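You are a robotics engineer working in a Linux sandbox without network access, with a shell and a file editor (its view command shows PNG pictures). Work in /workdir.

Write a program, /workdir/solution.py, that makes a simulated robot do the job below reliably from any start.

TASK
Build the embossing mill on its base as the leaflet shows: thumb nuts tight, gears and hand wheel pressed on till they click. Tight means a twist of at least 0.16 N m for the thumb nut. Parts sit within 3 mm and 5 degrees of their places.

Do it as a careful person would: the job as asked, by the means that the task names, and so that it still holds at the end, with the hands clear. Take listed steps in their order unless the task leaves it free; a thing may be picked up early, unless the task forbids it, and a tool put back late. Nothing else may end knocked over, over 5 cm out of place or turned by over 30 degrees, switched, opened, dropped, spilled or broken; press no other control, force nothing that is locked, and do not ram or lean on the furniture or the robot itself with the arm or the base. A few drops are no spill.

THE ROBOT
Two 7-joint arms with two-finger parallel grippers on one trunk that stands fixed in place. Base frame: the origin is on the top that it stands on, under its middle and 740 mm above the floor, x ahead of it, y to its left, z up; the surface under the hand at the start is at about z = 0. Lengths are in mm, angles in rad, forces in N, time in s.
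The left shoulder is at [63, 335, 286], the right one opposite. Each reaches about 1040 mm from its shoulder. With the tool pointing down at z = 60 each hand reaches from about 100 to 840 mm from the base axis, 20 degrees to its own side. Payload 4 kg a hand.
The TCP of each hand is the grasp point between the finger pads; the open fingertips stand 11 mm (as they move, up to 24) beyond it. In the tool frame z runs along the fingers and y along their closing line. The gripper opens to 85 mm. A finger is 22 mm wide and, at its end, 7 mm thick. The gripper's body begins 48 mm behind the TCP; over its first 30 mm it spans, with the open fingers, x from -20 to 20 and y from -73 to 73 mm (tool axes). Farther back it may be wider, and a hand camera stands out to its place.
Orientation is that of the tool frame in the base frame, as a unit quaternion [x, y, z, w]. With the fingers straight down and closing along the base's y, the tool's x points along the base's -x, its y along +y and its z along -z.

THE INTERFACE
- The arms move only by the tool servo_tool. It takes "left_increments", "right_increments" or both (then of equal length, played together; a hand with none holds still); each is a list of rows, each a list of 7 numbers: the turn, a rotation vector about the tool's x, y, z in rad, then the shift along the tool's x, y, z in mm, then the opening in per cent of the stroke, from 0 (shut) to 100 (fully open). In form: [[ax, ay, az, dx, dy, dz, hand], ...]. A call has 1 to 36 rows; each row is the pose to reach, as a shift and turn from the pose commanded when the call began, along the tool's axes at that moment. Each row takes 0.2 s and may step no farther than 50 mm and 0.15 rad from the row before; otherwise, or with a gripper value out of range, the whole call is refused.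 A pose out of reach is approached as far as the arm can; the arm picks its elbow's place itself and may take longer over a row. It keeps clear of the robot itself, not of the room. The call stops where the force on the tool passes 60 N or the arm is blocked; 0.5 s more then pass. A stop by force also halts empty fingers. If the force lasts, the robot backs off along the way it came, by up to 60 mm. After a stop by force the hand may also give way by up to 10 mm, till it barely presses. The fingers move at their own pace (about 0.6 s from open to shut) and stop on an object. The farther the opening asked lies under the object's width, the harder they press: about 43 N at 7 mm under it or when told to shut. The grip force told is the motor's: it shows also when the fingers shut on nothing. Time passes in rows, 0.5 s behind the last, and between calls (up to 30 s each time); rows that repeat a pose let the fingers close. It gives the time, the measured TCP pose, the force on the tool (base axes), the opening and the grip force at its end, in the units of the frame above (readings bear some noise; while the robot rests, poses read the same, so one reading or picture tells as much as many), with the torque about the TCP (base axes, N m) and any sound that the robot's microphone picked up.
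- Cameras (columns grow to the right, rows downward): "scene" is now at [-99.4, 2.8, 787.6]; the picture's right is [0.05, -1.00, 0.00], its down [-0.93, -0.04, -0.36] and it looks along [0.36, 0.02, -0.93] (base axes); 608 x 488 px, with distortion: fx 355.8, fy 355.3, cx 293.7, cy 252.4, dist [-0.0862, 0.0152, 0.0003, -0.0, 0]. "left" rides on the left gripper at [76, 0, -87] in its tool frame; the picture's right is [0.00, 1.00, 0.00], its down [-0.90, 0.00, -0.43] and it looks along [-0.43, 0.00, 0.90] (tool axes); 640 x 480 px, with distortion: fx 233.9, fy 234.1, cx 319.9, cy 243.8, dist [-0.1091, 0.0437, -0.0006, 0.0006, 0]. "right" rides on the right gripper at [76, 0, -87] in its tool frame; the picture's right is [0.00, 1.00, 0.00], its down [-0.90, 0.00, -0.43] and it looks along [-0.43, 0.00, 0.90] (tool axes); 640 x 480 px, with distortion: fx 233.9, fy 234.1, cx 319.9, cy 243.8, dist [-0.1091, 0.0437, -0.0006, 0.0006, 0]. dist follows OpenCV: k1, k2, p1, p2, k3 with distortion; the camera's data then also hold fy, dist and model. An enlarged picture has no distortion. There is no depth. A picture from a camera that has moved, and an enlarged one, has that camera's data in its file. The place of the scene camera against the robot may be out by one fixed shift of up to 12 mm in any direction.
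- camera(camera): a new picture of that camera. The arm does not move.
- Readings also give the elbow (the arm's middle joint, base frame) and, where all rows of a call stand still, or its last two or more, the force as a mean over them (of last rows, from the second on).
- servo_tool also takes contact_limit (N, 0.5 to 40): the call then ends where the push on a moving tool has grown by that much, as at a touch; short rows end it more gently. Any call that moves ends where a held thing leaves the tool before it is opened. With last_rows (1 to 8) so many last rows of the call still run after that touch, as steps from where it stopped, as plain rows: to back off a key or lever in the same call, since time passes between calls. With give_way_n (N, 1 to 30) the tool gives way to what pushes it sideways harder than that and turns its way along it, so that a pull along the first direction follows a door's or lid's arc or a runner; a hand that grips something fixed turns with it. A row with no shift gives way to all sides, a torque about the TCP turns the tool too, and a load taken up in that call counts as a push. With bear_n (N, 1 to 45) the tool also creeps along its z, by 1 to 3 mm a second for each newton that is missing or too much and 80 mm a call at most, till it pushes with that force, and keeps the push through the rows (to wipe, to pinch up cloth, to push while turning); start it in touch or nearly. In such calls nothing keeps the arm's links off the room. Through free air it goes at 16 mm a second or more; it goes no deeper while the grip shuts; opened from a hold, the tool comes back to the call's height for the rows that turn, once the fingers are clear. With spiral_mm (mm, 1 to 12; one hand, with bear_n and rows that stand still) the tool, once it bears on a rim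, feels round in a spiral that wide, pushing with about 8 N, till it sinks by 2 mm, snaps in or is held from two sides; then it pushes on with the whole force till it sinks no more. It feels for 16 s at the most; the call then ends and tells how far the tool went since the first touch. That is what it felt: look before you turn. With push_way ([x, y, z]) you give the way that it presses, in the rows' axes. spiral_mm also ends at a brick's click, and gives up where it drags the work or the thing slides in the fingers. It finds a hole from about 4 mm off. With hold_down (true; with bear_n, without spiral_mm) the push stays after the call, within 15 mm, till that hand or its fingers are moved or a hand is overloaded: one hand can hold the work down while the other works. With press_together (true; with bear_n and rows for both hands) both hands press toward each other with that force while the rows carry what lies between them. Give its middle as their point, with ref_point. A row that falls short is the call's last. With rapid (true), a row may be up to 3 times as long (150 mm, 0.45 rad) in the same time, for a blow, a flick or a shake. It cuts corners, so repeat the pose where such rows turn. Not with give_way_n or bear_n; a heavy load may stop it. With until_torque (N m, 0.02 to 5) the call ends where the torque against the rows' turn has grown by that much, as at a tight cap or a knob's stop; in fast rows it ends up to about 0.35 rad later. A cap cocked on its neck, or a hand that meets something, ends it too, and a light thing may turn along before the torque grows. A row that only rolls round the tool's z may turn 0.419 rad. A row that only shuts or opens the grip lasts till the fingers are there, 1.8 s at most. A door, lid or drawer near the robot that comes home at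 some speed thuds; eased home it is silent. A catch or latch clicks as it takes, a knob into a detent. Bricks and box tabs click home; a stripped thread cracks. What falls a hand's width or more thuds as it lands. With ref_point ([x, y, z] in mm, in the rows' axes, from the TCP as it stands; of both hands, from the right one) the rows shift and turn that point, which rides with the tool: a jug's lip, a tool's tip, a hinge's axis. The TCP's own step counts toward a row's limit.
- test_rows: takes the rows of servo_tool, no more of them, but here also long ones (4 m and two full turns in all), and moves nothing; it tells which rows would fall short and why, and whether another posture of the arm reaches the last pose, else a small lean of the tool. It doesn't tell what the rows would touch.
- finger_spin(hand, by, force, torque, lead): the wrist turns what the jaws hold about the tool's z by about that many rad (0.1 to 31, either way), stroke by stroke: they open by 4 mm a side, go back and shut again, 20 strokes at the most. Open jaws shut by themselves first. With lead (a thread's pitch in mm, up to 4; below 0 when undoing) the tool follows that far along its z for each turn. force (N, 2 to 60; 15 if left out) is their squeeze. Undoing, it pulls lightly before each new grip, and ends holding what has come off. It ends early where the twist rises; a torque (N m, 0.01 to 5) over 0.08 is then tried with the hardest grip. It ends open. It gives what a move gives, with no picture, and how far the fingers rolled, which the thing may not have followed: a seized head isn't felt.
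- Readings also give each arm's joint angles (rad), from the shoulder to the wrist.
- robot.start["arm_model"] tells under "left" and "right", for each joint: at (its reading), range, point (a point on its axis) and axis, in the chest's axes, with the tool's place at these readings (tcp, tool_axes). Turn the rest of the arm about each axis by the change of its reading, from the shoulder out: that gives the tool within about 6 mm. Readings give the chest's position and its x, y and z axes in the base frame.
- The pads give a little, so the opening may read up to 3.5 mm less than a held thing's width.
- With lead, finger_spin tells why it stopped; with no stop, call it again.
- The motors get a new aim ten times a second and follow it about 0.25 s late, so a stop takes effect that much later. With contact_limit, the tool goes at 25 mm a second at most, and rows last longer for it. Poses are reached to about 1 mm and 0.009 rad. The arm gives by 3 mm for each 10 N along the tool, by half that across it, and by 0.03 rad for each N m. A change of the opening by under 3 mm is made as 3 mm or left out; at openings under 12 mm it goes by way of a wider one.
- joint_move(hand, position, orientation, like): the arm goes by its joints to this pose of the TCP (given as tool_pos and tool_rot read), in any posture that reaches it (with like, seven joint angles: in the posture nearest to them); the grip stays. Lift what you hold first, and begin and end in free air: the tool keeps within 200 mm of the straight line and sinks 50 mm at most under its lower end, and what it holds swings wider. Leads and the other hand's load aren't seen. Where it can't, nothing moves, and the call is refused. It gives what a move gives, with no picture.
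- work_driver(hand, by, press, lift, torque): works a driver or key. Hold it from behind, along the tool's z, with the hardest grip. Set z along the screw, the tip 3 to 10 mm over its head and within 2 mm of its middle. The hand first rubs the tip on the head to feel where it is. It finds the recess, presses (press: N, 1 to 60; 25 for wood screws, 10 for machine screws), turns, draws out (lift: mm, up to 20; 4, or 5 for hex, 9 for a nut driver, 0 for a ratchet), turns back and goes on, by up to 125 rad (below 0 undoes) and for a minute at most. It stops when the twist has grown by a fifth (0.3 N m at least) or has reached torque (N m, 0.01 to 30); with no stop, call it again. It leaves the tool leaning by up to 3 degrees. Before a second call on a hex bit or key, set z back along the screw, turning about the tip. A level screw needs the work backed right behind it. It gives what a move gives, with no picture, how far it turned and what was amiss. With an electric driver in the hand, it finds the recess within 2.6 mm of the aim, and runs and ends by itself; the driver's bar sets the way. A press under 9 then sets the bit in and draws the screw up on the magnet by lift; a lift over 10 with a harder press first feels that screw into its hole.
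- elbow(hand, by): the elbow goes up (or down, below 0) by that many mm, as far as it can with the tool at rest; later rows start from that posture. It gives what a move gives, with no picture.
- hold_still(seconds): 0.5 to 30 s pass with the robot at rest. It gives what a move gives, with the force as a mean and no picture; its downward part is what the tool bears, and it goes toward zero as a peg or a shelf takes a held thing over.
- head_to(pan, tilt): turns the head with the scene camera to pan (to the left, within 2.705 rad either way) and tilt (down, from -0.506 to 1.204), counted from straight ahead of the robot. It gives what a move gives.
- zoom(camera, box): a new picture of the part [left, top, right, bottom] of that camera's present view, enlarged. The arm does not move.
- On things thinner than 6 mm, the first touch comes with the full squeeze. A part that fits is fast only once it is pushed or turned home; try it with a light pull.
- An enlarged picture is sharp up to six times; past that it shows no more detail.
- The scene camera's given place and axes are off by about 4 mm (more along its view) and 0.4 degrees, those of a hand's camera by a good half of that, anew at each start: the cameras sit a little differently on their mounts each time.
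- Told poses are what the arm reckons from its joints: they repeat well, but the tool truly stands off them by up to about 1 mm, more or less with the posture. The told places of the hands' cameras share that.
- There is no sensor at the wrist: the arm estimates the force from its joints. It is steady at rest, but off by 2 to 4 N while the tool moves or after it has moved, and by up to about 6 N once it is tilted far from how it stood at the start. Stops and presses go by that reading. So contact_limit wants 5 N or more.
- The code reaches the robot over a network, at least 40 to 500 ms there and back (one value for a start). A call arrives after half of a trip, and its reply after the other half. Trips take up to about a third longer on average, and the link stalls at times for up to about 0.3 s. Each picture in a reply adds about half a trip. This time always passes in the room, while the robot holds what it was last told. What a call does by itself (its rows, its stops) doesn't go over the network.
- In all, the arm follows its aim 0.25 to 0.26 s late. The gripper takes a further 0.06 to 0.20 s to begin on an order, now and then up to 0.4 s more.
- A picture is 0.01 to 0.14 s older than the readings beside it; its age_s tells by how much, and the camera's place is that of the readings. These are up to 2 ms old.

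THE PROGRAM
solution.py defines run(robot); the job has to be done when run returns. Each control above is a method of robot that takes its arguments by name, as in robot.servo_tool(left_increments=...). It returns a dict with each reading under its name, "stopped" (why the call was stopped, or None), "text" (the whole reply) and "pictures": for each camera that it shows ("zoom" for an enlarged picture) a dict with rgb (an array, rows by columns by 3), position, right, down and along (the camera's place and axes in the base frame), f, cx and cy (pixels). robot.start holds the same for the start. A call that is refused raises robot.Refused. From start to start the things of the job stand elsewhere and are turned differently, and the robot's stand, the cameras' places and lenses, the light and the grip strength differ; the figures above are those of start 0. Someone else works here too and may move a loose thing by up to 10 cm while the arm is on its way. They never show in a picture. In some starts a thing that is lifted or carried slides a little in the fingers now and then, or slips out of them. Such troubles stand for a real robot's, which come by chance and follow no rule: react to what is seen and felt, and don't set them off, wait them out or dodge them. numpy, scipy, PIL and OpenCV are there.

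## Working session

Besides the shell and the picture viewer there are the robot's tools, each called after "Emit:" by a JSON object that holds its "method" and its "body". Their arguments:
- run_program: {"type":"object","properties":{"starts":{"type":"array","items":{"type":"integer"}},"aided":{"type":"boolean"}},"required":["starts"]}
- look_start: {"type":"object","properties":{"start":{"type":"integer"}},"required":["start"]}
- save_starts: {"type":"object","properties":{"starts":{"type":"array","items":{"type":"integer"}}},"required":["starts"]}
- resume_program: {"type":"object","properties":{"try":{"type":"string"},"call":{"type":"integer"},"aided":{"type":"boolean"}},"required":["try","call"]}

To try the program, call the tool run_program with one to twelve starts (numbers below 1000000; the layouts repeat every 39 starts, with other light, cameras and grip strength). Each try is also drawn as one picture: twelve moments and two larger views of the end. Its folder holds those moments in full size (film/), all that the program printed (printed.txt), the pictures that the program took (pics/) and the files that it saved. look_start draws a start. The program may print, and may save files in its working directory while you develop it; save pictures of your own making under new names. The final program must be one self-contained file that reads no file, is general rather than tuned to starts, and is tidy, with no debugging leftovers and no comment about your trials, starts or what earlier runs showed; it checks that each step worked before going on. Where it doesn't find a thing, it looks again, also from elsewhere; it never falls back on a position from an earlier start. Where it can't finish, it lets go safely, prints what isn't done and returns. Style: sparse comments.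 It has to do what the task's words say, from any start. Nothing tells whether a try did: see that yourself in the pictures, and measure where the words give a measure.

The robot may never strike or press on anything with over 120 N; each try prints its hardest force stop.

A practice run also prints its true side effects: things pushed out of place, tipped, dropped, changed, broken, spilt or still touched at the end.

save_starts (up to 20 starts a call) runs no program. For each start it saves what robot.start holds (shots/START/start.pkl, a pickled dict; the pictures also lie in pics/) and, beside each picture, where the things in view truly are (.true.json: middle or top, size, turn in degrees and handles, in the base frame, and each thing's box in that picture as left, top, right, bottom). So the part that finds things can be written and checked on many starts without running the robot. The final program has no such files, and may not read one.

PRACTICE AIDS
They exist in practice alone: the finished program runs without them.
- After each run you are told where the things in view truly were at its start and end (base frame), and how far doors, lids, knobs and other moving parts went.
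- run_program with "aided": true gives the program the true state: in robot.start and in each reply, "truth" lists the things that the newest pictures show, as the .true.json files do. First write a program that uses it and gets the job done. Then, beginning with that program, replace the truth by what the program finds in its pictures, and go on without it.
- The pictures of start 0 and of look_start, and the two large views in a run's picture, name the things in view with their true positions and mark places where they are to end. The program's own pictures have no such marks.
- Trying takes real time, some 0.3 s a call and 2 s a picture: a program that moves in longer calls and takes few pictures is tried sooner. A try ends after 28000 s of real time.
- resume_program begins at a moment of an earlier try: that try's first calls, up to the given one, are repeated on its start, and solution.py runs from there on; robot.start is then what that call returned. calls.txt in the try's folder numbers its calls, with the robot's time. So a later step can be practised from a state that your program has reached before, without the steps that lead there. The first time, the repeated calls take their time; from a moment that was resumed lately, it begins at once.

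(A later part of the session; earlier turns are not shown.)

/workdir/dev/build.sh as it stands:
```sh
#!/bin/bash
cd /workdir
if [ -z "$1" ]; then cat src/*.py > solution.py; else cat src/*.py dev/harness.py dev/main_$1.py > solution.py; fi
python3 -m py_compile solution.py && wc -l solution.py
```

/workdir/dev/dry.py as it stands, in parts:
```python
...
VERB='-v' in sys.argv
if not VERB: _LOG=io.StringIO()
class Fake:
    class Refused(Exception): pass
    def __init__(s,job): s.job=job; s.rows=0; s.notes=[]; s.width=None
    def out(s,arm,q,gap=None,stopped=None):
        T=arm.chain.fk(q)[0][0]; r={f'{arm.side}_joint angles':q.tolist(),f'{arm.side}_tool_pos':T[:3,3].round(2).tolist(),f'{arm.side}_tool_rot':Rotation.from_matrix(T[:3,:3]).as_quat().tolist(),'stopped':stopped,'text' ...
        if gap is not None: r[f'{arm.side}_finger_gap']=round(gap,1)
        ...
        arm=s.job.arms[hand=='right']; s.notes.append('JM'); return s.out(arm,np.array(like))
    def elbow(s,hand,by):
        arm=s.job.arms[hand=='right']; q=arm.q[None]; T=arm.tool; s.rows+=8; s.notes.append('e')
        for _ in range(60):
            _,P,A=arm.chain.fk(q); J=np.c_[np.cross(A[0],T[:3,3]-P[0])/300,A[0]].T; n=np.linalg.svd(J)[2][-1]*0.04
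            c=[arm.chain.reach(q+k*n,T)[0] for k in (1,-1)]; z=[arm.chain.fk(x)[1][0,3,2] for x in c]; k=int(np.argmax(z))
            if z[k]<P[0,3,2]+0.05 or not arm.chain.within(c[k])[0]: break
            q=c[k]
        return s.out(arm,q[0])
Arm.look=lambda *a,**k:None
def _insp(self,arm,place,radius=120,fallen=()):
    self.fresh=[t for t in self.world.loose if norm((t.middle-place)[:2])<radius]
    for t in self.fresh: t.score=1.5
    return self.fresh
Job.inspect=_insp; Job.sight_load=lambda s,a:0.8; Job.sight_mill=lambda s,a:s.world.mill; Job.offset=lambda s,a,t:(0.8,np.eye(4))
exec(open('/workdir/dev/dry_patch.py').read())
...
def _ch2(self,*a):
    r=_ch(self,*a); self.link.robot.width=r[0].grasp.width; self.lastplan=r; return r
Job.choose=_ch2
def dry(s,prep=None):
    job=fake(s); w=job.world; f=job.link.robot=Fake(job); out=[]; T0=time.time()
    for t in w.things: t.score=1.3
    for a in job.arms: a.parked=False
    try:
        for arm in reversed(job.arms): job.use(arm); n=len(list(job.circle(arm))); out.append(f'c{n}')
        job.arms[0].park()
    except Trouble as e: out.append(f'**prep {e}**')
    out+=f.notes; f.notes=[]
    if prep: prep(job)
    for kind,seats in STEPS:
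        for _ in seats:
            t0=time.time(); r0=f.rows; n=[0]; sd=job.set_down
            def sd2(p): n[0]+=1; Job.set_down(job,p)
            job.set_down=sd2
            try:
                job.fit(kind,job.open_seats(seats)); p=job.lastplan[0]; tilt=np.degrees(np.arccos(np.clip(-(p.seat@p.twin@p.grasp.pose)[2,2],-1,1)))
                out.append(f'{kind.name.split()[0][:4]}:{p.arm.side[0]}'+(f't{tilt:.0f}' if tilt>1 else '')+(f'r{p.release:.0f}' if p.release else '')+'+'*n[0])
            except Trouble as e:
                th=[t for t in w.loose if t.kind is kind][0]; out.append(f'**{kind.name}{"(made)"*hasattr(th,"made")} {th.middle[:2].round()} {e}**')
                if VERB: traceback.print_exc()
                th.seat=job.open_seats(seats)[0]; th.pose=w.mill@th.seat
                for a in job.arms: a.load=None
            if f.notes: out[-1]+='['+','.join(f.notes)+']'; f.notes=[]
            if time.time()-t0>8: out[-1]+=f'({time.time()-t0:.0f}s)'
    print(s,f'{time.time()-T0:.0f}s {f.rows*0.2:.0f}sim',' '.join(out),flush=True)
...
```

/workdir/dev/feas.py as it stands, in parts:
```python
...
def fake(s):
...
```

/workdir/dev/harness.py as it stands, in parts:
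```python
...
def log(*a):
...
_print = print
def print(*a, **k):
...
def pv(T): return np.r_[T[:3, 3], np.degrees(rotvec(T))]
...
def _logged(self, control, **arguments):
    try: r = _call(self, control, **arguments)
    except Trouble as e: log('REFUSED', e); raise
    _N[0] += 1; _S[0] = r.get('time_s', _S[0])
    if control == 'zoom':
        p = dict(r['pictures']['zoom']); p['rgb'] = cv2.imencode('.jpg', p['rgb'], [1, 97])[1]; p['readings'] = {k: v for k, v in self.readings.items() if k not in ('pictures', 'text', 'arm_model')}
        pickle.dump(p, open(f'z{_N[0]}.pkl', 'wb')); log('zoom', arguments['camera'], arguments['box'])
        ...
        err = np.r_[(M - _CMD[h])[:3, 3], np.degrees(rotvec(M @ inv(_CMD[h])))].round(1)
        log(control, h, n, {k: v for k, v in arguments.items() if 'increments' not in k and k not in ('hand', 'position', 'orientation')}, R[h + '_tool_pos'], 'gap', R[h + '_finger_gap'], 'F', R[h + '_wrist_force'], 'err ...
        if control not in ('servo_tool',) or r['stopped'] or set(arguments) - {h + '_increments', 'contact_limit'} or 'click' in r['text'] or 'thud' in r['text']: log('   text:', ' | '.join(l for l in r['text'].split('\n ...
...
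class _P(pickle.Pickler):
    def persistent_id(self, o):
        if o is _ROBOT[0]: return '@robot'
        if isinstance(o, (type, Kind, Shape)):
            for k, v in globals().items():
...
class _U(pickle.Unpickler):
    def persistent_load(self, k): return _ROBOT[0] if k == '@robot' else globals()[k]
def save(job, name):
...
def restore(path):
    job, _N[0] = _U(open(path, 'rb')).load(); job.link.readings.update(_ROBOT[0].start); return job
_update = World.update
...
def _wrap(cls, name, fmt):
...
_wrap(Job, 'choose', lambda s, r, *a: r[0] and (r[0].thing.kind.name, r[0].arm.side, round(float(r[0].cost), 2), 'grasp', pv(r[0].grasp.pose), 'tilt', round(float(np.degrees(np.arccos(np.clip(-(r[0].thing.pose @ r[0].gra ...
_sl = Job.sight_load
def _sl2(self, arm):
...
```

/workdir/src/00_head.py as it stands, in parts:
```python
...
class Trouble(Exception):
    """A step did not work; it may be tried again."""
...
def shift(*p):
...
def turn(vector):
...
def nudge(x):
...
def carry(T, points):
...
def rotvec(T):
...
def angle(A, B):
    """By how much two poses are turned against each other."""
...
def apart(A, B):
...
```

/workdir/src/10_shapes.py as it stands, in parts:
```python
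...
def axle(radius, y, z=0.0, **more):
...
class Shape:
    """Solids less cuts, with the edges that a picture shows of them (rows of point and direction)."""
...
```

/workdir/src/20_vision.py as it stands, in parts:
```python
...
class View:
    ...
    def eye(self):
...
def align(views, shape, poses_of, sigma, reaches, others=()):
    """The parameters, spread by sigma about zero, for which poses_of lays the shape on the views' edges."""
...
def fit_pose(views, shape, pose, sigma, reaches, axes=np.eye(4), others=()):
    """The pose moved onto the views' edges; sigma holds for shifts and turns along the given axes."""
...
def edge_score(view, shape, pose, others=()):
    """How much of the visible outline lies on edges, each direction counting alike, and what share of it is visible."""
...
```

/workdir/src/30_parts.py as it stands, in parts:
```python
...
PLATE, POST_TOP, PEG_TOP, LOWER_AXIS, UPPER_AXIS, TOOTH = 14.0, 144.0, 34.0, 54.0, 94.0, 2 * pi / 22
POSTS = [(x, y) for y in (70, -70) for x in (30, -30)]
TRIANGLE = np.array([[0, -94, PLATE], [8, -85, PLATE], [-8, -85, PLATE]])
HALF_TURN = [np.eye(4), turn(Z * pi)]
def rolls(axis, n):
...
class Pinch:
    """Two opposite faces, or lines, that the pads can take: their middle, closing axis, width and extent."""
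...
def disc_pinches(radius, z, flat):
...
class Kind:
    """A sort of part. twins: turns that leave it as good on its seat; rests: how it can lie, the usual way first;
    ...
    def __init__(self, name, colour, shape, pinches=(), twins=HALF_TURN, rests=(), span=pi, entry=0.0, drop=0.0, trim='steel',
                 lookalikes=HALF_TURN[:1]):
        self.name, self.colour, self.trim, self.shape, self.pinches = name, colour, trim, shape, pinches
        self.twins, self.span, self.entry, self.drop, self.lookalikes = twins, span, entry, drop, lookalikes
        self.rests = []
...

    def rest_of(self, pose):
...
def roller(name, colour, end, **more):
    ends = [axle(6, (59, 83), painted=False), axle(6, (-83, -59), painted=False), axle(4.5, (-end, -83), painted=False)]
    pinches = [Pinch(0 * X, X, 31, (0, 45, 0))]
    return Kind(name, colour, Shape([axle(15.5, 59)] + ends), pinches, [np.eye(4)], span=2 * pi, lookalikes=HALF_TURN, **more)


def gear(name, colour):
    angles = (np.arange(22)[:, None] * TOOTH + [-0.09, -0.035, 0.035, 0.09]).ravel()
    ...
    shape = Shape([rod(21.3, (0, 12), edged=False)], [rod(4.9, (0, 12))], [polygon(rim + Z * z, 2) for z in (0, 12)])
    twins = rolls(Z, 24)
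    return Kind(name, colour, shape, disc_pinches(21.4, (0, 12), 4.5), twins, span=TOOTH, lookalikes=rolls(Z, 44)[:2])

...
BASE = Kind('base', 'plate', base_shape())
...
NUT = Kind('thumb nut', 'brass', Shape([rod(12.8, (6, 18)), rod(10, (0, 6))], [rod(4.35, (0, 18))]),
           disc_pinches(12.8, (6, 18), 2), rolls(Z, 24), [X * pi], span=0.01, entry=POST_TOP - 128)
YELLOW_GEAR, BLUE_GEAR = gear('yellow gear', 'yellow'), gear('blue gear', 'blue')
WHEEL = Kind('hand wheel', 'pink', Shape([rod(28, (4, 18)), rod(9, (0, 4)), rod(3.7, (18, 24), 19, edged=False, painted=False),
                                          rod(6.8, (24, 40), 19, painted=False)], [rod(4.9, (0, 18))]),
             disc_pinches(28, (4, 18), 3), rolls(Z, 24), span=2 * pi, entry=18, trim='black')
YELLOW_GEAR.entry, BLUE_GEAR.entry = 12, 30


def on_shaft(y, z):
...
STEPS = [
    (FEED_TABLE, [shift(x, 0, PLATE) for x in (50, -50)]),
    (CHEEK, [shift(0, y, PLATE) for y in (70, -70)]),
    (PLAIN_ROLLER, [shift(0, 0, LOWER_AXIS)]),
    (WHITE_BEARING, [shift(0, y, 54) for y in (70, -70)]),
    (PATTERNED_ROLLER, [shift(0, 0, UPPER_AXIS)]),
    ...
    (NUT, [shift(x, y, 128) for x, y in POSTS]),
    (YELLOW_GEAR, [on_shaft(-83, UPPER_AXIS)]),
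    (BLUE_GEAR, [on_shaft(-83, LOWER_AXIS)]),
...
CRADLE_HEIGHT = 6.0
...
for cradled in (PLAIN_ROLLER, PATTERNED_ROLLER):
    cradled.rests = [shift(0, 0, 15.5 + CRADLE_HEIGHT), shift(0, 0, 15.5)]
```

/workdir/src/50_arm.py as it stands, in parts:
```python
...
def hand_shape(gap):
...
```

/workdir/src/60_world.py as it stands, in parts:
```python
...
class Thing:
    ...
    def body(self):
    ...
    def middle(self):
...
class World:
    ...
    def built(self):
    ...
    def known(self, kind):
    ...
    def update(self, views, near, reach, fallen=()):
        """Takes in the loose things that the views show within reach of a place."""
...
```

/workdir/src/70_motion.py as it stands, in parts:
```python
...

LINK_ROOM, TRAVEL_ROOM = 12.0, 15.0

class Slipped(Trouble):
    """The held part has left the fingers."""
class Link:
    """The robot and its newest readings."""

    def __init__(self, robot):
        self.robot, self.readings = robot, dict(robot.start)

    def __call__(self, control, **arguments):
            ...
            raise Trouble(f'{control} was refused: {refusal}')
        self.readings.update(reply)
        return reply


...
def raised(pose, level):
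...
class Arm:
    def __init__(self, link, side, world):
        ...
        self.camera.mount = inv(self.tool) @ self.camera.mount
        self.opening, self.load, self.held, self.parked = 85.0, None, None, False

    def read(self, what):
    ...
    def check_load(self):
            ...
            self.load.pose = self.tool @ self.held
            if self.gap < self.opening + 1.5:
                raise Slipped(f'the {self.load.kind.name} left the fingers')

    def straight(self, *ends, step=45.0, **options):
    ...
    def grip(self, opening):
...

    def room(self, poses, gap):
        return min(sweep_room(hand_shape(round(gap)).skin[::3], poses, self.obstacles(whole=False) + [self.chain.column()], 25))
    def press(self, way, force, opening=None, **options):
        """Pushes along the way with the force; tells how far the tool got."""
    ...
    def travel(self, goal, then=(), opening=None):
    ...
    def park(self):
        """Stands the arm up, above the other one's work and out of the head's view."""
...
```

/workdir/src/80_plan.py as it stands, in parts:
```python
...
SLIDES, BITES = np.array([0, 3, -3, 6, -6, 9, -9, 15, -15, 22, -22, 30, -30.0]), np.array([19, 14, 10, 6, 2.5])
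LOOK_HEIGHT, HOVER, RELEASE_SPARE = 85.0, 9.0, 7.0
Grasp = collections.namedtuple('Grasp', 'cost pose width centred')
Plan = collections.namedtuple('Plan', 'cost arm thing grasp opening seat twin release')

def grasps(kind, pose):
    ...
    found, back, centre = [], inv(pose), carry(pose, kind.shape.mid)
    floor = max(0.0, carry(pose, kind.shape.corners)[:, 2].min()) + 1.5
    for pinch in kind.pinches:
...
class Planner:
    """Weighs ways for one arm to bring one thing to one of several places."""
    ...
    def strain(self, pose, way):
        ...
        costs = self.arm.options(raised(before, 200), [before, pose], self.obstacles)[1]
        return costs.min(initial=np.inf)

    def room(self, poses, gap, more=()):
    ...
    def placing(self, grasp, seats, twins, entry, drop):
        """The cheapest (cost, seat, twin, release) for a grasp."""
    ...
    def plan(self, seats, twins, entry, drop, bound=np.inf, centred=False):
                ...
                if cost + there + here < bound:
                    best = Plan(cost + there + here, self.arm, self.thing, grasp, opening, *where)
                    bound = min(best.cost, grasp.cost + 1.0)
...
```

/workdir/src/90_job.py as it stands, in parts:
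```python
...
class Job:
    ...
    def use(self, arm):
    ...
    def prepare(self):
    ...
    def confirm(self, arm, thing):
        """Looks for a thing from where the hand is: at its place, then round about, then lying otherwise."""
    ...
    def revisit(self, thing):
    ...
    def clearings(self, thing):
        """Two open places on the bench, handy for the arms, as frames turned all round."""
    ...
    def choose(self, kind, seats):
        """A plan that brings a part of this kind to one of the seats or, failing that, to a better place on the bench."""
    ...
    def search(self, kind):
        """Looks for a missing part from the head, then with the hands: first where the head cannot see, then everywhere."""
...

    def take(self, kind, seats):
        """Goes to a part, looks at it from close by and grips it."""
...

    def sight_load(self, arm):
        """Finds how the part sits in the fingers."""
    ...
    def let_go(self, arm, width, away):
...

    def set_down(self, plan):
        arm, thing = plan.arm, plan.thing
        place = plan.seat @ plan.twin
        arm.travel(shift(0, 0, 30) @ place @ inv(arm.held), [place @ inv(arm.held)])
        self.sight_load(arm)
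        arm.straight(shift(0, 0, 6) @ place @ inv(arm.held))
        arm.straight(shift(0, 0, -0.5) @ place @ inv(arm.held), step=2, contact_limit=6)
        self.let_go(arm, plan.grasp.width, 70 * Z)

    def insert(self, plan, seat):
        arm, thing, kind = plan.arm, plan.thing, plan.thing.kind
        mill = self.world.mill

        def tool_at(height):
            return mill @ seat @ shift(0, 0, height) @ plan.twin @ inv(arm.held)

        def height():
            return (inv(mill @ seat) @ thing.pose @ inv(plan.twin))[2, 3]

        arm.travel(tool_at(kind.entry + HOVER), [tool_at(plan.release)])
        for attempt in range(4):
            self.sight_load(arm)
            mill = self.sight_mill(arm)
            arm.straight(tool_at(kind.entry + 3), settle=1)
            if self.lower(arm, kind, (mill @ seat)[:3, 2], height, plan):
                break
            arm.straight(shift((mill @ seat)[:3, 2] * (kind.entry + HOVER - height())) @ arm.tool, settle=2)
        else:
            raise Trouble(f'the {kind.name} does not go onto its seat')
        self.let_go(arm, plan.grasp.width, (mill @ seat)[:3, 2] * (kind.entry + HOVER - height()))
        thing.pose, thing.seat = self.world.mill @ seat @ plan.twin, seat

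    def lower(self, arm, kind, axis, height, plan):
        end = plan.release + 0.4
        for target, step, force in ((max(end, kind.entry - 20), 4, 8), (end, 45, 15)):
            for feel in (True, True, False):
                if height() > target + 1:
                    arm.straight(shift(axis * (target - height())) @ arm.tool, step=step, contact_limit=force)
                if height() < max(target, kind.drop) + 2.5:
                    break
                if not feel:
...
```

View /workdir/view/a.jpg

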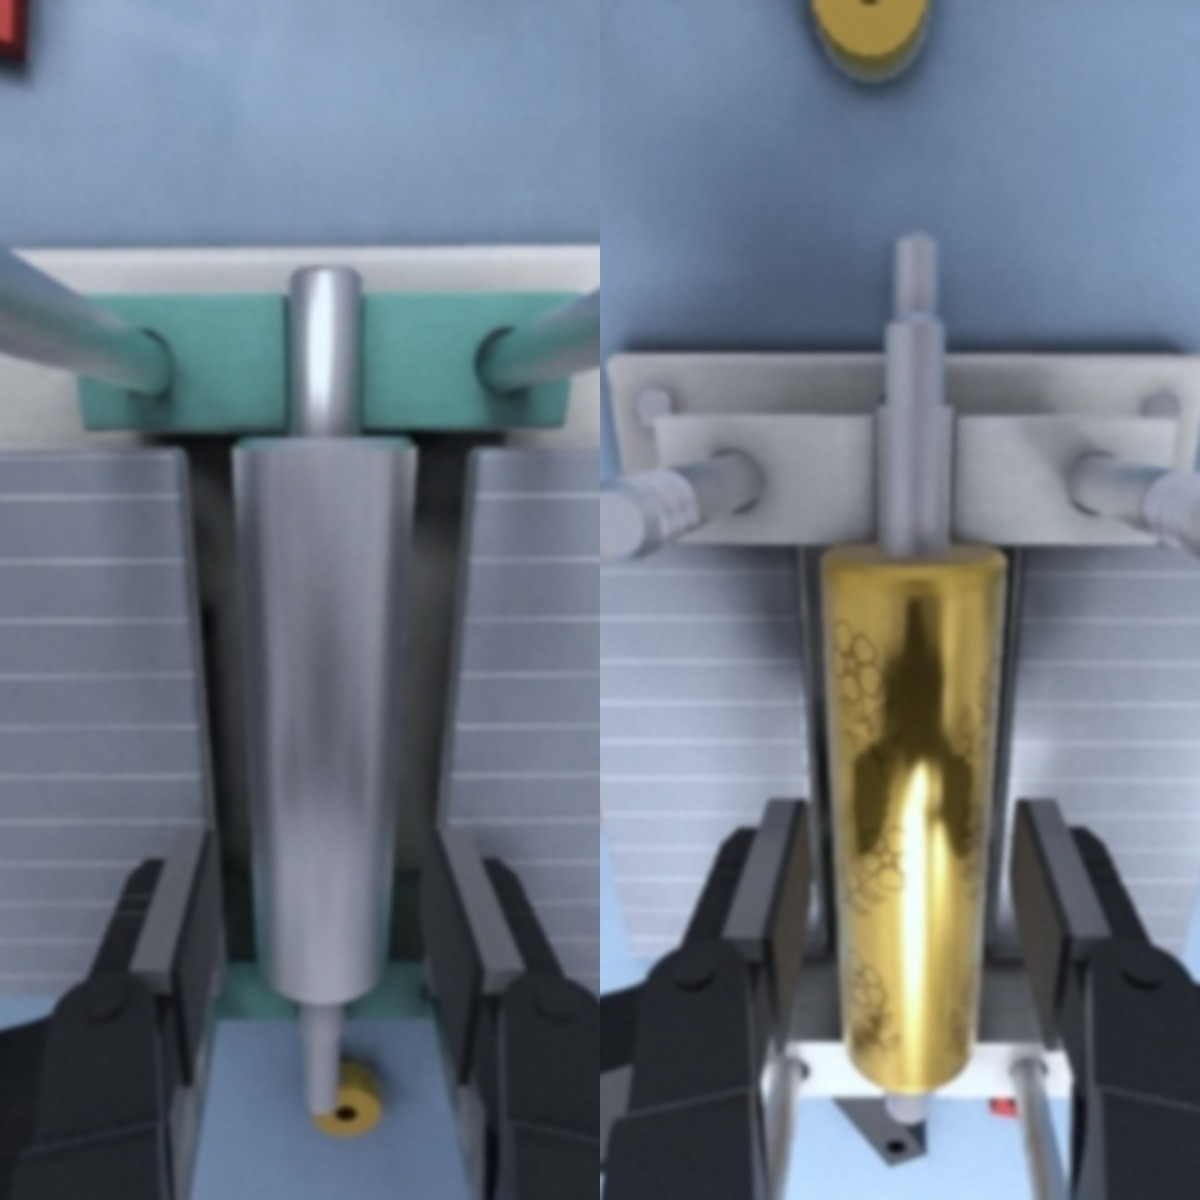

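```bash
cd /workdir; python3 - <<'EOF'
import re
def sub(f,a,b,n=1):
    s=open(f).read(); assert s.count(a)>=1,(f,a); open(f,'w').write(s.replace(a,b) if n==0 else s.replace(a,b,n))
P='src/30_parts.py'
sub(P,"pinches = [Pinch(0 * X, X, 31, (0, 45, 0))]","pinches = [Pinch(0 * X, X, 31.2, (0, 45, 0))]")
sub(P,"Shape([axle(15.5, 59)] + ends)","Shape([axle(16.3, 59)] + ends)")
sub(P,"[shift(0, 0, 15.5 + CRADLE_HEIGHT), shift(0, 0, 15.5)]","[shift(0, 0, 15.6 + CRADLE_HEIGHT), shift(0, 0, 15.6)]")
sub(P,"POSTS = [(x, y)","THREAD, PITCH, TWIST = 8.0, 1.25, 0.24\nPOSTS = [(x, y)")
sub(P,"""    drop: how far above the seat it may be let go.\"\"\"""","""    drop: how far above the seat it may be let go; bare: how far the fingertips stay above its underside.\"\"\"""")
sub(P,"""                 lookalikes=HALF_TURN[:1]):
""","""                 lookalikes=HALF_TURN[:1], bare=1.5):
""")
sub(P,"self.twins, self.span, self.entry, self.drop, self.lookalikes = twins, span, entry, drop, lookalikes","self.twins, self.span, self.entry, self.drop, self.lookalikes, self.bare = twins, span, entry, drop, lookalikes, bare")
sub(P,"def gear(name, colour):","def gear(name, colour, entry):")
sub(P,"""    twins = rolls(Z, 24)
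    return Kind(name, colour, shape, disc_pinches(21.4, (0, 12), 4.5), twins, span=TOOTH, lookalikes=rolls(Z, 44)[:2])""",
"""    return Kind(name, colour, shape, disc_pinches(21.4, (0, 12), 4.5), rolls(Z, 22), span=TOOTH, entry=entry, lookalikes=rolls(Z, 44)[:2])""")
sub(P,"gear('yellow gear', 'yellow'), gear('blue gear', 'blue')","gear('yellow gear', 'yellow', 12), gear('blue gear', 'blue', 30)")
sub(P,"YELLOW_GEAR.entry, BLUE_GEAR.entry = 12, 30\n","")
sub(P,"span=0.01, entry=POST_TOP - 128)","span=0.01, entry=POST_TOP - 128, bare=4.5)")
sub(P,"(YELLOW_GEAR, [on_shaft(-83, UPPER_AXIS)]),","(YELLOW_GEAR, [on_shaft(-83, UPPER_AXIS) @ turn(Z * TOOTH / 2)]),")
sub('src/80_plan.py',"floor = max(0.0, carry(pose, kind.shape.corners)[:, 2].min()) + 1.5","floor = max(0.0, carry(pose, kind.shape.corners)[:, 2].min()) + kind.bare")
sub('src/80_plan.py',"""        return costs.min(initial=np.inf)
""","""        return costs.min(initial=np.inf) + 1.5 * sum(apart(T, pose) < 40 and angle(T, pose) < 0.5 for T in self.arm.setbacks)
""")
M='src/70_motion.py'
sub(M,'''    """The robot and its newest readings."""

    def __init__(self, robot):
        self.robot, self.readings = robot, dict(robot.start)''','''    """The robot, its newest readings and the clicks heard so far."""

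    def __init__(self, robot):
        self.robot, self.readings, self.clicks = robot, dict(robot.start), 0''')
sub(M,"        self.readings.update(reply)\n","        self.readings.update(reply)\n        self.clicks += 'click' in str(reply.get('heard'))\n")
sub(M,"self.opening, self.load, self.held, self.parked = 85.0, None, None, False","self.opening, self.load, self.held, self.parked, self.setbacks = 85.0, None, None, False, []")
s=open('src/90_job.py').read()
head=s[:s.index("    def sight_load(self, arm):")]
open('src/90_job.py','w').write(head+'''    def set_down(self, plan):
        arm, place = plan.arm, plan.seat @ plan.twin
        arm.travel(shift(0, 0, 30) @ place @ inv(arm.held), [place @ inv(arm.held)])
        arm.sight_load()
        arm.straight(shift(0, 0, 6) @ place @ inv(arm.held))
        arm.straight(shift(0, 0, -0.5) @ place @ inv(arm.held), step=2, contact_limit=6)
        arm.let_go(70 * Z)

    def unload(self, arm):
        """Puts what the hand holds back on the bench."""
        thing = arm.load
        if thing.middle[2] < 45:
            return arm.let_go(70 * Z)
        arm.straight(raised(arm.tool, arm.tool[2, 3] + 20), contact_limit=15)
        grasp, planner = Grasp(0, inv(arm.held), arm.gap, False), Planner(arm, thing)
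        for rest in sorted(thing.kind.rests, key=lambda rest: -rest[2, :3] @ thing.pose[2, :3]):
            cost, *where = planner.placing(grasp, self.clearings(thing), [rest], 20, 0)
            if cost < np.inf:
                return self.set_down(Plan(cost, arm, thing, grasp, None, *where))
        raise Trouble(f'there is no place to put the {thing.kind.name} down')

    def recover(self, plan):
        """Frees the hand after a mishap and looks where the part now is."""
        arm, thing = plan.arm, plan.thing
        try:
            if arm.load:
                self.unload(arm)
            elif arm.tool[2, 3] < 70:
                arm.straight(shift(0, 0, 70) @ arm.tool, opening=max(arm.opening, plan.opening), contact_limit=20)
        except Slipped:
            pass
        thing.pose = shift(0, 0, 15 - thing.middle[2]) @ thing.pose
        self.revisit(thing)

    def fit(self, kind, seats):
        """Brings one part of the kind onto one of the seats."""
        for arm in self.arms:
            arm.setbacks = []
        for _ in range(12):
            plan, seat = self.approach(kind, seats)
            try:
                self.take(plan)
                if seat is None:
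                    self.set_down(plan)
                    continue
                return FITTINGS.get(kind, Fitting)(plan, seat).run()
            except Trouble as trouble:
                print(f'{trouble}; trying again')
                if not isinstance(trouble, Slipped):
                    plan.arm.setbacks.append(plan.seat @ plan.twin @ plan.grasp.pose if plan.arm.load else plan.pick)
                if plan.thing.seat is not None:
                    raise
                self.recover(plan)
        raise Trouble(f'the {kind.name} could not be fitted')

    def open_seats(self, seats):
        return [s for s in seats if not any(t.seat is s for t in self.world.things)]

    def build(self):
        self.prepare()
        for kind, seats in STEPS:
            for _ in seats:
                self.fit(kind, self.open_seats(seats))

    def clear_hands(self):
        for arm in self.arms:
            try:
                if arm.load:
                    self.unload(arm)
                arm.park()
            except Trouble as trouble:
                print(trouble)


def run(robot):
    job = Job(robot)
    try:
        job.build()
        print('The mill is built.')
    except Trouble as trouble:
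        missing = [f'{len(job.open_seats(seats))} x {kind.name}' for kind, seats in STEPS if job.open_seats(seats)]
        print(f'Stopped: {trouble}. Not fitted: {", ".join(missing) or "none"}.')
    job.clear_hands()
''')
J='src/90_job.py'
s=open(J).read()
a=s.index("    def take(self, kind, seats):"); b=s.index("    def set_down(self, plan):")
s=s[:a]+'''    def approach(self, kind, seats):
        """Brings a hand over a part and looks at it from close by; returns the plan for it, and its seat."""
        self.fresh = []
        for _ in range(14):
            if not self.world.known(kind):
                self.search(kind)
            plan, seat = self.choose(kind, seats)
            if plan is None:
                doubtful = [t for t in self.world.known(kind) if t not in self.fresh]
                if not doubtful:
                    raise Trouble(f'no hand can take the {kind.name}')
                self.revisit(doubtful[0])
                continue
            arm, above = plan.arm, shift(0, 0, LOOK_HEIGHT) @ plan.pick
            if plan.thing in self.fresh and apart(arm.tool, above) < 50 and angle(arm.tool, above) < 0.4:
                return plan, seat
            try:
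                self.use(arm).travel(above, [plan.pick], plan.opening)
            except Trouble as trouble:
                print(f'{trouble}; trying another way')
                arm.setbacks.append(plan.pick)
                continue
            self.confirm(arm, plan.thing)
        raise Trouble(f'the {kind.name} cannot be approached')

    def take(self, plan):
        arm, thing, pick = plan.arm, plan.thing, plan.pick
        above = shift(0, 0, LOOK_HEIGHT) @ pick
        over = thing.kind.height(thing.pose) + 8 - carry(pick, hand_shape(round(plan.opening)).corners)[:, 2].min()
        aside = apart(arm.tool, above) > 4 or angle(arm.tool, above) > 0.05
        arm.straight(*[above] * bool(aside), shift(0, 0, over) @ pick, opening=plan.opening)
        if not arm.straight(pick, contact_limit=9):
            raise Trouble(f'something is in the way of the fingers at the {thing.kind.name}')
        arm.grip(max(plan.grasp.width - 9, 0))
        if abs(arm.gap - plan.grasp.width + 1) > 3.5:
            raise Trouble(f'the fingers did not close on the {thing.kind.name}')
        arm.load, arm.held = thing, inv(plan.grasp.pose)

'''+s[b:]
s=s.replace("return self.set_down(Plan(cost, arm, thing, grasp, None, *where))","return self.set_down(Plan(cost, arm, thing, grasp, None, None, *where))")
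open(J,'w').write(s)
sub('src/80_plan.py',"'cost arm thing grasp opening seat twin release'","'cost arm thing grasp pick opening seat twin release'")
sub('src/80_plan.py',"self.arm, self.thing, grasp, opening, *where)","self.arm, self.thing, grasp, tool, opening, *where)")
sub('src/80_plan.py',"LOOK_HEIGHT, HOVER, RELEASE_SPARE = 85.0, 9.0, 7.0","LOOK_HEIGHT, HOVER = 85.0, 9.0")
sub(M,"LINK_ROOM, TRAVEL_ROOM = 12.0, 15.0","LINK_ROOM, TRAVEL_ROOM, RELEASE_SPARE = 12.0, 15.0, 7.0")
sub(M,'''            if self.gap < self.opening + 1.5:
                raise Slipped(f'the {self.load.kind.name} left the fingers')
''','''            if self.gap < self.opening + 3.5:
                name, self.load = self.load.kind.name, None
                raise Slipped(f'the {name} left the fingers')
''')
sub(M,'''    def room(self, poses, gap):''','''    def let_go(self, away):
        self.load = None
        self.grip(self.gap + RELEASE_SPARE)
        self.straight(shift(away) @ self.tool, settle=1)

    def sight_load(self):
        """Finds how the part sits in the fingers, in which it may have slid or turned."""
        kind, tool, found = self.load.kind, self.tool, []
        view = self.look(carry(self.load.pose @ shift(kind.shape.mid), 1.25 * (kind.shape.corners - kind.shape.mid)))
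        pads, spins = tool @ shift(0, 0, 15), len(kind.twins) > 4
        for pivot, reach in ((0, 3), (0, 8), (0.15, 6), (-0.15, 6), (0.35, 6), (-0.35, 6)):
            for look in kind.lookalikes if spins else HALF_TURN[:1]:
                def poses(x):
                    return [pads @ nudge(x) @ turn(Y * pivot) @ inv(pads) @ self.load.pose @ look @ turn(Z * x[6])]

                sigma = [reach, 0.3, reach, 0.006, 0.02 * reach, 0.006, 0.1 if spins else 1e-4]
                pose = poses(align([view], kind.shape, poses, sigma, [r for r in (8, 6, 4.5, 3, 2, 1.5, 1, 0.6) if r <= reach]))[0]
                found.append((edge_score(view, kind.shape, pose)[0] - 0.03 * (reach > 3), pose))
            if max(f[0] for f in found) > 0.6:
                break
        score, pose = max(found, key=lambda f: f[0])
        self.load.pose, self.held = pose, inv(tool) @ pose
        return score

    def room(self, poses, gap):''')
open('src/85_fit.py','w').write('''

# ---------------------------------------------------------------- seating a part

class Fitting:
    """Slides the held part onto its seat; heights count from there, along the way it comes in."""

    def __init__(self, plan, seat):
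        self.plan, self.seat, self.arm, self.thing, self.kind = plan, seat, plan.arm, plan.thing, plan.thing.kind
        self.world, self.place = plan.arm.world, plan.arm.world.mill @ seat

    @property
    def axis(self):
        return self.place[:3, 2]

    @property
    def height(self):
        return (inv(self.place) @ self.arm.tool @ self.arm.held @ inv(self.plan.twin))[2, 3]

    def tool_at(self, height):
        return self.place @ shift(0, 0, height) @ self.plan.twin @ inv(self.arm.held)

    def sight_seat(self):
        """The seat as this hand sees it from here, which takes out the arm's own small errors."""
        view = self.arm.look(carry(self.world.mill, BASE.shape.corners), mill=False)
        others = self.world.built[1:] + [self.thing.body]
        mill = fit_pose([view], BASE.shape, self.world.mill, [1, 1, 0.7, 0.002, 0.002, 0.004], [2.5, 2, 1.5, 1, 0.6], others=others)
        self.place = mill @ self.seat

    def advance(self, target, slack, step, force):
        """Goes down to the target, feeling round for the way where the part stands on an edge above the slack."""
        for feel in (True, True, False):
            if self.height > target + 1:
                free = self.height > self.kind.entry + 1
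                goal = self.tool_at(target) if free else shift(self.axis * (target - self.height)) @ self.arm.tool
                self.arm.straight(*[self.tool_at(self.kind.entry + 0.5)] * bool(free), goal, step=step, contact_limit=force)
            if self.height < slack:
                return True
            if feel:
                self.arm.press(-self.axis, 9, spiral_mm=3)
        return False

    def enter(self):
        end, slack = self.plan.release + 0.4, max(self.plan.release, self.kind.drop) + 2.5
        first = max(end, self.kind.entry - 20)
        return self.advance(first, max(first + 2.5, slack), 4, 8) and self.advance(end, slack, 45, 15)

    def withdraw(self):
        return self.axis * (self.kind.entry + HOVER - self.height)

    def leave(self):
        self.arm.let_go(self.withdraw())

    def offset(self):
        """How far from its seat the part is seen to be."""
        shape, thing, found = self.kind.shape, self.thing, []
        view = self.arm.look(carry(thing.pose @ shift(shape.mid), 1.4 * (shape.corners - shape.mid)), mill=False)
        others, seated = [body for body in self.world.built if body[1] is not thing.pose], self.place @ self.plan.twin
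        for height in (0, 4, 9, 15):
            pose = fit_pose([view], shape, shift(self.axis * height) @ seated, [1, 1, 2, 0.02, 0.02, 0.01], [2.5, 2, 1.5, 1, 0.6], self.place, others)
            found.append((edge_score(view, shape, pose, others)[0] - 0.04 * (height > 0), pose))
        score, pose = max(found, key=lambda f: f[0])
        return score, inv(self.place) @ pose @ inv(self.plan.twin)

    def run(self):
        arm, kind = self.arm, self.kind
        arm.travel(self.tool_at(kind.entry + HOVER), [self.tool_at(self.plan.release)])
        for _ in range(3):
            arm.sight_load()
            self.sight_seat()
            arm.straight(self.tool_at(kind.entry + 4), settle=1)
            if self.enter():
                break
            arm.straight(shift(self.withdraw()) @ arm.tool, settle=2)
        else:
            raise Trouble(f'the {kind.name} does not go onto its seat')
        self.thing.seat = self.seat
        self.leave()
        self.thing.pose = self.world.mill @ self.seat @ self.plan.twin
        self.offset()


class Screwing(Fitting):
    def enter(self):
        return self.advance(THREAD - 3, THREAD + 3, 3, 6)

    def leave(self):
        arm = self.arm
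        arm.press(-self.axis, 5)
        arm.load = None
        for _ in range(8):
            reply = arm.link('finger_spin', hand=arm.side, by=4 * pi, lead=PITCH, torque=TWIST)
            arm.opening = arm.gap
            if reply['stopped']:
                break
        arm.straight(shift(self.withdraw()) @ arm.tool, settle=1)


class Clicking(Fitting):
    def enter(self):
        link = self.arm.link
        clicks = link.clicks
        if not self.advance(0, min(self.kind.entry, 12) - 3, 4, 8):
            return False
        for force in (20, 32, 45):
            if link.clicks == clicks:
                self.arm.press(-self.axis, force)
        self.arm.press(-self.axis, 4)
        return True


FITTINGS = {NUT: Screwing, YELLOW_GEAR: Clicking, BLUE_GEAR: Clicking, WHEEL: Clicking}
''')
H='dev/harness.py'
s=open(H).read()
s=s[:s.index("_sl = Job.sight_load")]+'''_sl = Arm.sight_load
def _sl2(arm):
    h = arm.held; r = _sl(arm); c = arm.load.kind.shape.mid
    log('sight_load', r if r is None else np.round(r, 2), 'moved', carry(arm.held, c) - carry(h, c), np.degrees(rotvec(arm.held @ inv(h))), 'at', carry(arm.held, c)); return r
Arm.sight_load = _sl2
_wrap(Fitting, 'sight_seat', lambda s, r, *a: (pv(inv(s.world.mill @ s.seat) @ s.place), 'part', pv(inv(s.place) @ s.arm.tool @ s.arm.held @ inv(s.plan.twin))))
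_wrap(Fitting, 'advance', lambda s, r, *a: (r, a, 'part', pv(inv(s.place) @ s.arm.tool @ s.arm.held @ inv(s.plan.twin))))
_wrap(Fitting, 'offset', lambda s, r: (s.kind.name, round(float(r[0]), 2), pv(r[1])))
_pr = Arm.press
def _pr2(arm, *a, **k):
    r = _pr(arm, *a, **k); log('pressed', round(float(r), 2), 'moment', arm.read('moment')); return r
Arm.press = _pr2
if os.path.exists('/workdir/dev/hook.py') and '_OFFLINE' not in globals(): exec(open('/workdir/dev/hook.py').read())
'''
s=s.replace("('SOUND ' + str(r['sound'])) if r.get('sound') else '')","('HEARD ' + str(r['heard'])) if r.get('heard') else '')")
s=s.replace("if isinstance(o, (type, Kind, Shape)):","if isinstance(o, np.ndarray):\n            for i, (_, seats) in enumerate(STEPS):\n                for j, x in enumerate(seats):\n                    if x is o: return f'STEPS[{i}][1][{j}]'\n        if isinstance(o, (type, Kind, Shape)):")
s=s.replace("else globals()[k]","else eval(k)")
s=s.replace("job, _N[0] = _U(open(path, 'rb')).load();","job, _N[0] = _U(open(path, 'rb')).load(); job.link.clicks = 0\n    for a in job.arms: a.setbacks = []\n    for t in job.world.things:\n        if t.seat is not None: t.seat = [x for _, S in STEPS for x in S if np.allclose(x[:3, 3], t.seat[:3, 3])][0]\n   ")
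open(H,'w').write(s)
EOF
cat > dev/main_steps.py <<'EOF'
def run(robot):
    _ROBOT[0] = robot
    cfg = eval(open('/workdir/dev/cfg.txt').read())
    try:
        if cfg.get('from'): job = restore('/workdir/runs/' + cfg['from'] + '.ck')
        else:
            job = Job(robot); job.prepare(); save(job, 'prepared')
            log('mill', pv(job.world.mill), 'bench', job.world.bench.ravel(), 'corr', [pv(c.correction) for c in (job.arms[0].camera, job.arms[1].camera, job.head)])
        n = 0
        for kind, seats in STEPS:
            for k in range(len(seats)):
                n += 1
                if n > cfg.get('upto', 20): return
                if n in cfg.get('skip', ()) or len(job.open_seats(seats)) < len(seats) - k: continue
                log('=====', n, kind.name)
                job.fit(kind, job.open_seats(seats)); save(job, f'p{n}')
        job.clear_hands(); log('DONE'); _print('DONE', _T0, time.time())
    except Exception:
        log(traceback.format_exc()); _print('EXC', traceback.format_exc()[-150:], _T0, time.time())
EOF
cat > dev/hook.py <<'EOF'
_lv = Fitting.leave
def _lv2(self):
    held, place = self.arm.held, self.place
    self.arm.sight_load(); self.sight_seat()
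    self.arm.held, self.place = held, place
    _lv(self)
Fitting.leave = _lv2
EOF
echo "dict(skip=(15,16,17))" > dev/cfg.txt; dev/build.sh steps; sed -n '/^def restore/,/^_update/p' dev/harness.py
python3 - <<'EOF'
s=open('/workdir/dev/dry.py').read()
s=s.replace("Job.sight_load=lambda s,a:0.8; Job.sight_mill=lambda s,a:s.world.mill; Job.offset=lambda s,a,t:(0.8,np.eye(4))","Arm.sight_load=lambda s:0.8; Fitting.sight_seat=lambda s:None; Fitting.offset=lambda s:(0.8,np.eye(4))")
s=s.replace("    def elbow(s,hand,by):","    def finger_spin(s,hand,**k):\n        arm=s.job.arms[hand=='right']; return s.out(arm,arm.q,38,'twist')\n    def elbow(s,hand,by):")
s=s.replace("self.link.robot.width=r[0].grasp.width;","self.link.robot.width=r[0] and r[0].grasp.width;")
s=s.replace("if not VERB: _LOG=io.StringIO()","if not VERB: _LOG=io.StringIO()\n_pp=print\ndef print(*a,**k):\n    if 'trying' in str(a[0]) and 'file' not in k: NOTES.append(str(a[0]).split(';')[0][4:])\n    else: _pp(*a,**k)\nNOTES=[]")
s=s.replace("            if f.notes: out[-1]","            f.notes+=NOTES; NOTES.clear()\n            if f.notes: out[-1]")
open('/workdir/dev/dry.py','w').write(s)
EOF
export OMP_NUM_THREADS=1; (timeout 500 python3 dev/dry.py 17 2>&1 | tail -8) & (timeout 500 python3 dev/dry.py 5 2>&1 | tail -8); wait
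```

```text
1754 solution.py
def restore(path):
    job, _N[0] = _U(open(path, 'rb')).load(); job.link.clicks = 0
    for a in job.arms: a.setbacks = []
    for t in job.world.things:
        if t.seat is not None: t.seat = [x for _, S in STEPS for x in S if np.allclose(x[:3, 3], t.seat[:3, 3])][0]
    job.link.readings.update(_ROBOT[0].start); return job
_update = World.update
  File "/workdir/src/70_motion.py", line 46, in view
    picture = self.link('zoom', camera=self.name, box=np.r_[lo, hi].astype(int))['pictures']['zoom']
              ~~~~~~~~~^^^^^^^^^^^^^^^^^^^^^^^^^^^^^^^^^^^^^^^^^^^^^^^^^^^^^^^^^
  File "<string>", line 17, in _logged
  File "/workdir/src/70_motion.py", line 20, in __call__
    reply = getattr(self.robot, control)(**{k: np.asarray(v).tolist() for k, v in arguments.items()})
            ~~~~~~~^^^^^^^^^^^^^^^^^^^^^
AttributeError: 'Fake' object has no attribute 'zoom'
  File "/workdir/src/70_motion.py", line 46, in view
    picture = self.link('zoom', camera=self.name, box=np.r_[lo, hi].astype(int))['pictures']['zoom']
              ~~~~~~~~~^^^^^^^^^^^^^^^^^^^^^^^^^^^^^^^^^^^^^^^^^^^^^^^^^^^^^^^^^
  File "<string>", line 17, in _logged
  File "/workdir/src/70_motion.py", line 20, in __call__
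    reply = getattr(self.robot, control)(**{k: np.asarray(v).tolist() for k, v in arguments.items()})
            ~~~~~~~^^^^^^^^^^^^^^^^^^^^^
AttributeError: 'Fake' object has no attribute 'zoom'
```

```bash
cd /workdir; export OMP_NUM_THREADS=1; cat dev/feas.py | head -20; (timeout 500 python3 dev/dry.py 17 -v > /tmp/d17.txt 2>&1) & (timeout 500 python3 dev/dry.py 5 -v > /tmp/d5.txt 2>&1); wait; grep -v "^  " /tmp/d17.txt | tail -22 | cut -c1-220; grep -A12 Traceback /tmp/d17.txt | grep File | head -8
```

```text
exec(open('/workdir/dev/load.py').read())
KINDS={k.name:k for k,_ in STEPS}
def fake(s):
    st=pickle.load(open(f'/workdir/shots/{s}/start.pkl','rb')); _ROBOT[0].start=st; job=Job(_ROBOT[0]); w=job.world
    d=pickle.load(open(f'/workdir/dev/worlds/{s}.pkl','rb')); w.mill=d['mill']; w.set_room(np.array([[-350,-600],[450,600.]])); w.furniture=[(LEAFLET,d['leaf'])]
    w.things=[Thing(KINDS[n],T) for n,T in d['things']]
    for k,seats in STEPS:
        while sum(t.kind is k for t in w.things)<len(seats): w.things.append(Thing(k,shift(440,-420-60*len(w.things)%3+w.mill[1,3]*.5+70*(20-len(w.things)),0)@k.rests[0])); w.things[-1].made=1
    for a in job.arms: a.parked=True
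    return job
if __name__=='__main__':
  for s in map(int,sys.argv[1:]):
    job=fake(s); w=job.world; out=[]; T0=time.time(); last=None
    for kind,seats in STEPS:
        for seat in seats:
            t0=time.time(); best=None
            for arm in sorted(job.arms,key=lambda a:a is not last):
                for th in [t for t in w.loose if t.kind is kind]:
                    extra=0.5*(arm is not last)
                    p=Planner(arm,th).plan([w.mill@seat],kind.twins,kind.entry,kind.drop,(best.cost if best else np.inf)-extra,centred=kind is NUT)
[1 4s r0] servo_tool left 15 {} [524.67, 328.76, 794.74] gap 85.0 F [0.0, 0.0, 0.0] err [ 0.  0.  0.  0. -0. -0.]  
[2 6s r0] servo_tool right 7 {} [293.32, 8.61, 273.6] gap 85.0 F [0.0, 0.0, 0.0] err [ 0.  0.  0.  0. -0. -0.]  
[3 9s r0] servo_tool right 14 {} [308.52, -50.52, 204.59] gap 85.0 F [0.0, 0.0, 0.0] err [ 0.  0.  0. -0. -0.  0.]  
[4 13s r0] servo_tool right 15 {} [330.76, 16.12, 231.94] gap 85.0 F [0.0, 0.0, 0.0] err [ 0.  0.  0. -0. -0. -0.]  
[5 16s r0] servo_tool right 14 {} [289.98, 46.22, 201.96] gap 85.0 F [0.0, 0.0, 0.0] err [ 0.  0.  0. -0.  0. -0.]  
[6 21s r0] servo_tool right 21 {} [524.99, -328.61, 794.66] gap 85.0 F [0.0, 0.0, 0.0] err [-0.  0.  0. -0.  0. -0.]  
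[7 25s r0] servo_tool left 19 {} [293.93, 9.88, 272.2] gap 85.0 F [0.0, 0.0, 0.0] err [ 0. -0.  0. -0.  0. -0.]  
[8 29s r0] servo_tool left 14 {} [307.97, 70.81, 203.03] gap 85.0 F [0.0, 0.0, 0.0] err [-0. -0. -0. -0.  0. -0.]  
[9 32s r0] servo_tool left 15 {} [330.08, 6.07, 230.72] gap 85.0 F [0.0, 0.0, 0.0] err [-0. -0.  0.  0.  0. -0.]  
[10 36s r0] servo_tool left 14 {} [289.76, -26.83, 200.47] gap 85.0 F [0.0, 0.0, 0.0] err [-0. -0.  0.  0.  0. -0.]  
[11 40s r0] servo_tool left 21 {} [524.68, 328.88, 794.76] gap 85.0 F [0.0, 0.0, 0.0] err [-0. -0.  0.  0.  0. -0.]  
[11 40s r1] choose ('feed table', 'left', 1.17, 'grasp', array([   0.  ,    0.  ,   55.63,  127.28, -127.28,    0.  ]), 'tilt', 0, 'open', np.float64(70.0), 'rel', 0.0, array([-50.,   0.,  14.])) (0.3s)
[12 45s r1] servo_tool left 22 {} [408.0, 352.0, 140.63] gap 70.0 F [0.0, 0.0, 0.0] err [-0. -0.  0.  0.  0. -0.]  
[12 45s r1] choose ('feed table', 'left', 0.62, 'grasp', array([   0.  ,   -0.  ,   55.63,  127.28, -127.28,   -0.  ]), 'tilt', 0, 'open', np.float64(70.0), 'rel', 0.0, array([-50.,   0.,  14.])) (0.1s)
[13 47s r1] servo_tool left 6 {} [553.0, 436.0, 140.63] gap 70.0 F [0.0, 0.0, 0.0] err [-0. -0.  0.  0.  0. -0.]  
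[14 52s r1] servo_tool left 19 {} [524.72, 328.78, 794.85] gap 70.0 F [0.0, 0.0, 0.0] err [-0. -0.  0.  0.  0. -0.]  
Traceback (most recent call last):
AttributeError: 'Fake' object has no attribute 'zoom'
  File "/workdir/dev/dry.py", line 84, in <module>
  File "/workdir/dev/dry.py", line 72, in dry
  File "/workdir/src/90_job.py", line 247, in fit
  File "/workdir/src/90_job.py", line 175, in approach
```

```bash
cd /workdir; export OMP_NUM_THREADS=1; python3 - <<'EOF'
s=open('/workdir/dev/dry.py').read()
a=s.index("def _insp("); b=s.index("Job.inspect=")
s=s[:a]+'''LOST=[]
_fg=World.forget
def _fg2(w,t):
    if t in w.things: LOST.append(t)
    _fg(w,t)
World.forget=_fg2
def _insp(self,arm,place,radius=120,fallen=()):
    w=self.world; old=[t for t in w.loose+LOST if norm((t.middle-place)[:2])<radius]; self.fresh=[copy.copy(t) for t in old]
    LOST[:]=[t for t in LOST if t not in old]; w.things=[t for t in w.things if t not in old]+self.fresh
    for t in self.fresh: t.score=1.5; t.pose=shift(0,0,(t.kind.rests[t.kind.rest_of(t.pose)]@np.r_[t.kind.shape.mid,1])[2]-t.middle[2])@t.pose
    return self.fresh
def _srch(self,kind):
    for a in self.arms: a.park()
    self.world.things+=LOST; LOST.clear(); NOTES.append('search')
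Job.search=_srch
'''+s[b:]
s=s.replace("job=fake(s); w=job.world;","LOST.clear(); job=fake(s); w=job.world;").replace("th=[t for t in w.loose if t.kind is kind][0];","w.things+=LOST; LOST.clear(); th=[t for t in w.loose if t.kind is kind][0];")
open('/workdir/dev/dry.py','w').write(s)
EOF
(timeout 550 python3 dev/dry.py 17 0 2>&1 | tail -8) & (timeout 550 python3 dev/dry.py 5 1 2>&1 | tail -8); wait
```

```text
5 171s 436sim c4 c4 feed:l feed:l side:l side:rr8 plai:rr21 whit:l[right arm has no free way,right arm has no free way,right arm has no free way,right arm has no free way](20s) whit:l patt:l blac:lr10 blac:rr10 pres:r pres:r top:r thum:r thum:r thum:l thum:l+ yell:rt81(9s) **blue gear [ 156. -198.] the blue gear cannot be approached**[right arm has no free way,right arm has no free way,right arm has no free way,right arm has no free way,right arm has no free way,right arm has no free way,right arm has no free way,right arm has no free way,right arm has no free way,right arm has no free way,right arm has no free way,right arm has no free way,right arm has no free way,right arm has no free way](107s) hand:rt76
1 111s 425sim c4 c4 feed:l feed:l side:l side:l **plain roller [415. 109.] no hand can take the plain roller**(32s) whit:l whit:l patt:l blac:lr10 blac:rt10r8 pres:rt10 pres:lt29 top:l thum:l thum:l thum:l thum:l+(18s) yell:lt45(12s) blue:rt81(22s) hand:rt71
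17 487s 400sim c4 c4 feed:l feed:l side:r side:l+(14s) plai:rr21 whit:l whit:lt20 patt:l blac:lr10 blac:lr10 pres:r pres:rt10 top:r thum:r thum:r thum:l **thumb nut [ 137. -346.] the right arm has no free way**[left arm has no free way,left arm has no free way,right arm has no free way,right arm has no free way,right arm has no free way,right arm has no free way,right arm has no free way,right arm has no free way,right arm has no free way](51s) **yellow gear [ 286. -362.] the yellow gear cannot be approached**[right arm has no free way,right arm has no free way,right arm has no free way,right arm has no free way,right arm has no free way,right arm has no free way,right arm has no free way,right arm has no free way,right arm has no free way,right arm has no free way,right arm has no free way,right arm has no free way,right arm has no free way,right arm has no free way](144s) **blue gear [ 356. -331.] the blue gear cannot be approached**[right arm has no free way,right arm has no free way,right arm has no free way,right arm has no free way,right arm has no free way,right arm has no free way,right arm has no free way,right arm has no free way,right arm has no free way,right arm has no free way,right arm has no free way,right arm has no free way,right arm has no free way,right arm has no free way](163s) **hand wheel [ 407. -181.] the hand wheel cannot be approached**[right arm has no free way,right arm has no free way,right arm has no free way,right arm has no free way,right arm has no free way,right arm has no free way,right arm has no free way,right arm has no free way,right arm has no free way,right arm has no free way,right arm has no free way,right arm has no free way,right arm has no free way,right arm has no free way](91s)
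```

```bash
cd /workdir; dev/build.sh steps
```

```text
1754 solution.py
```

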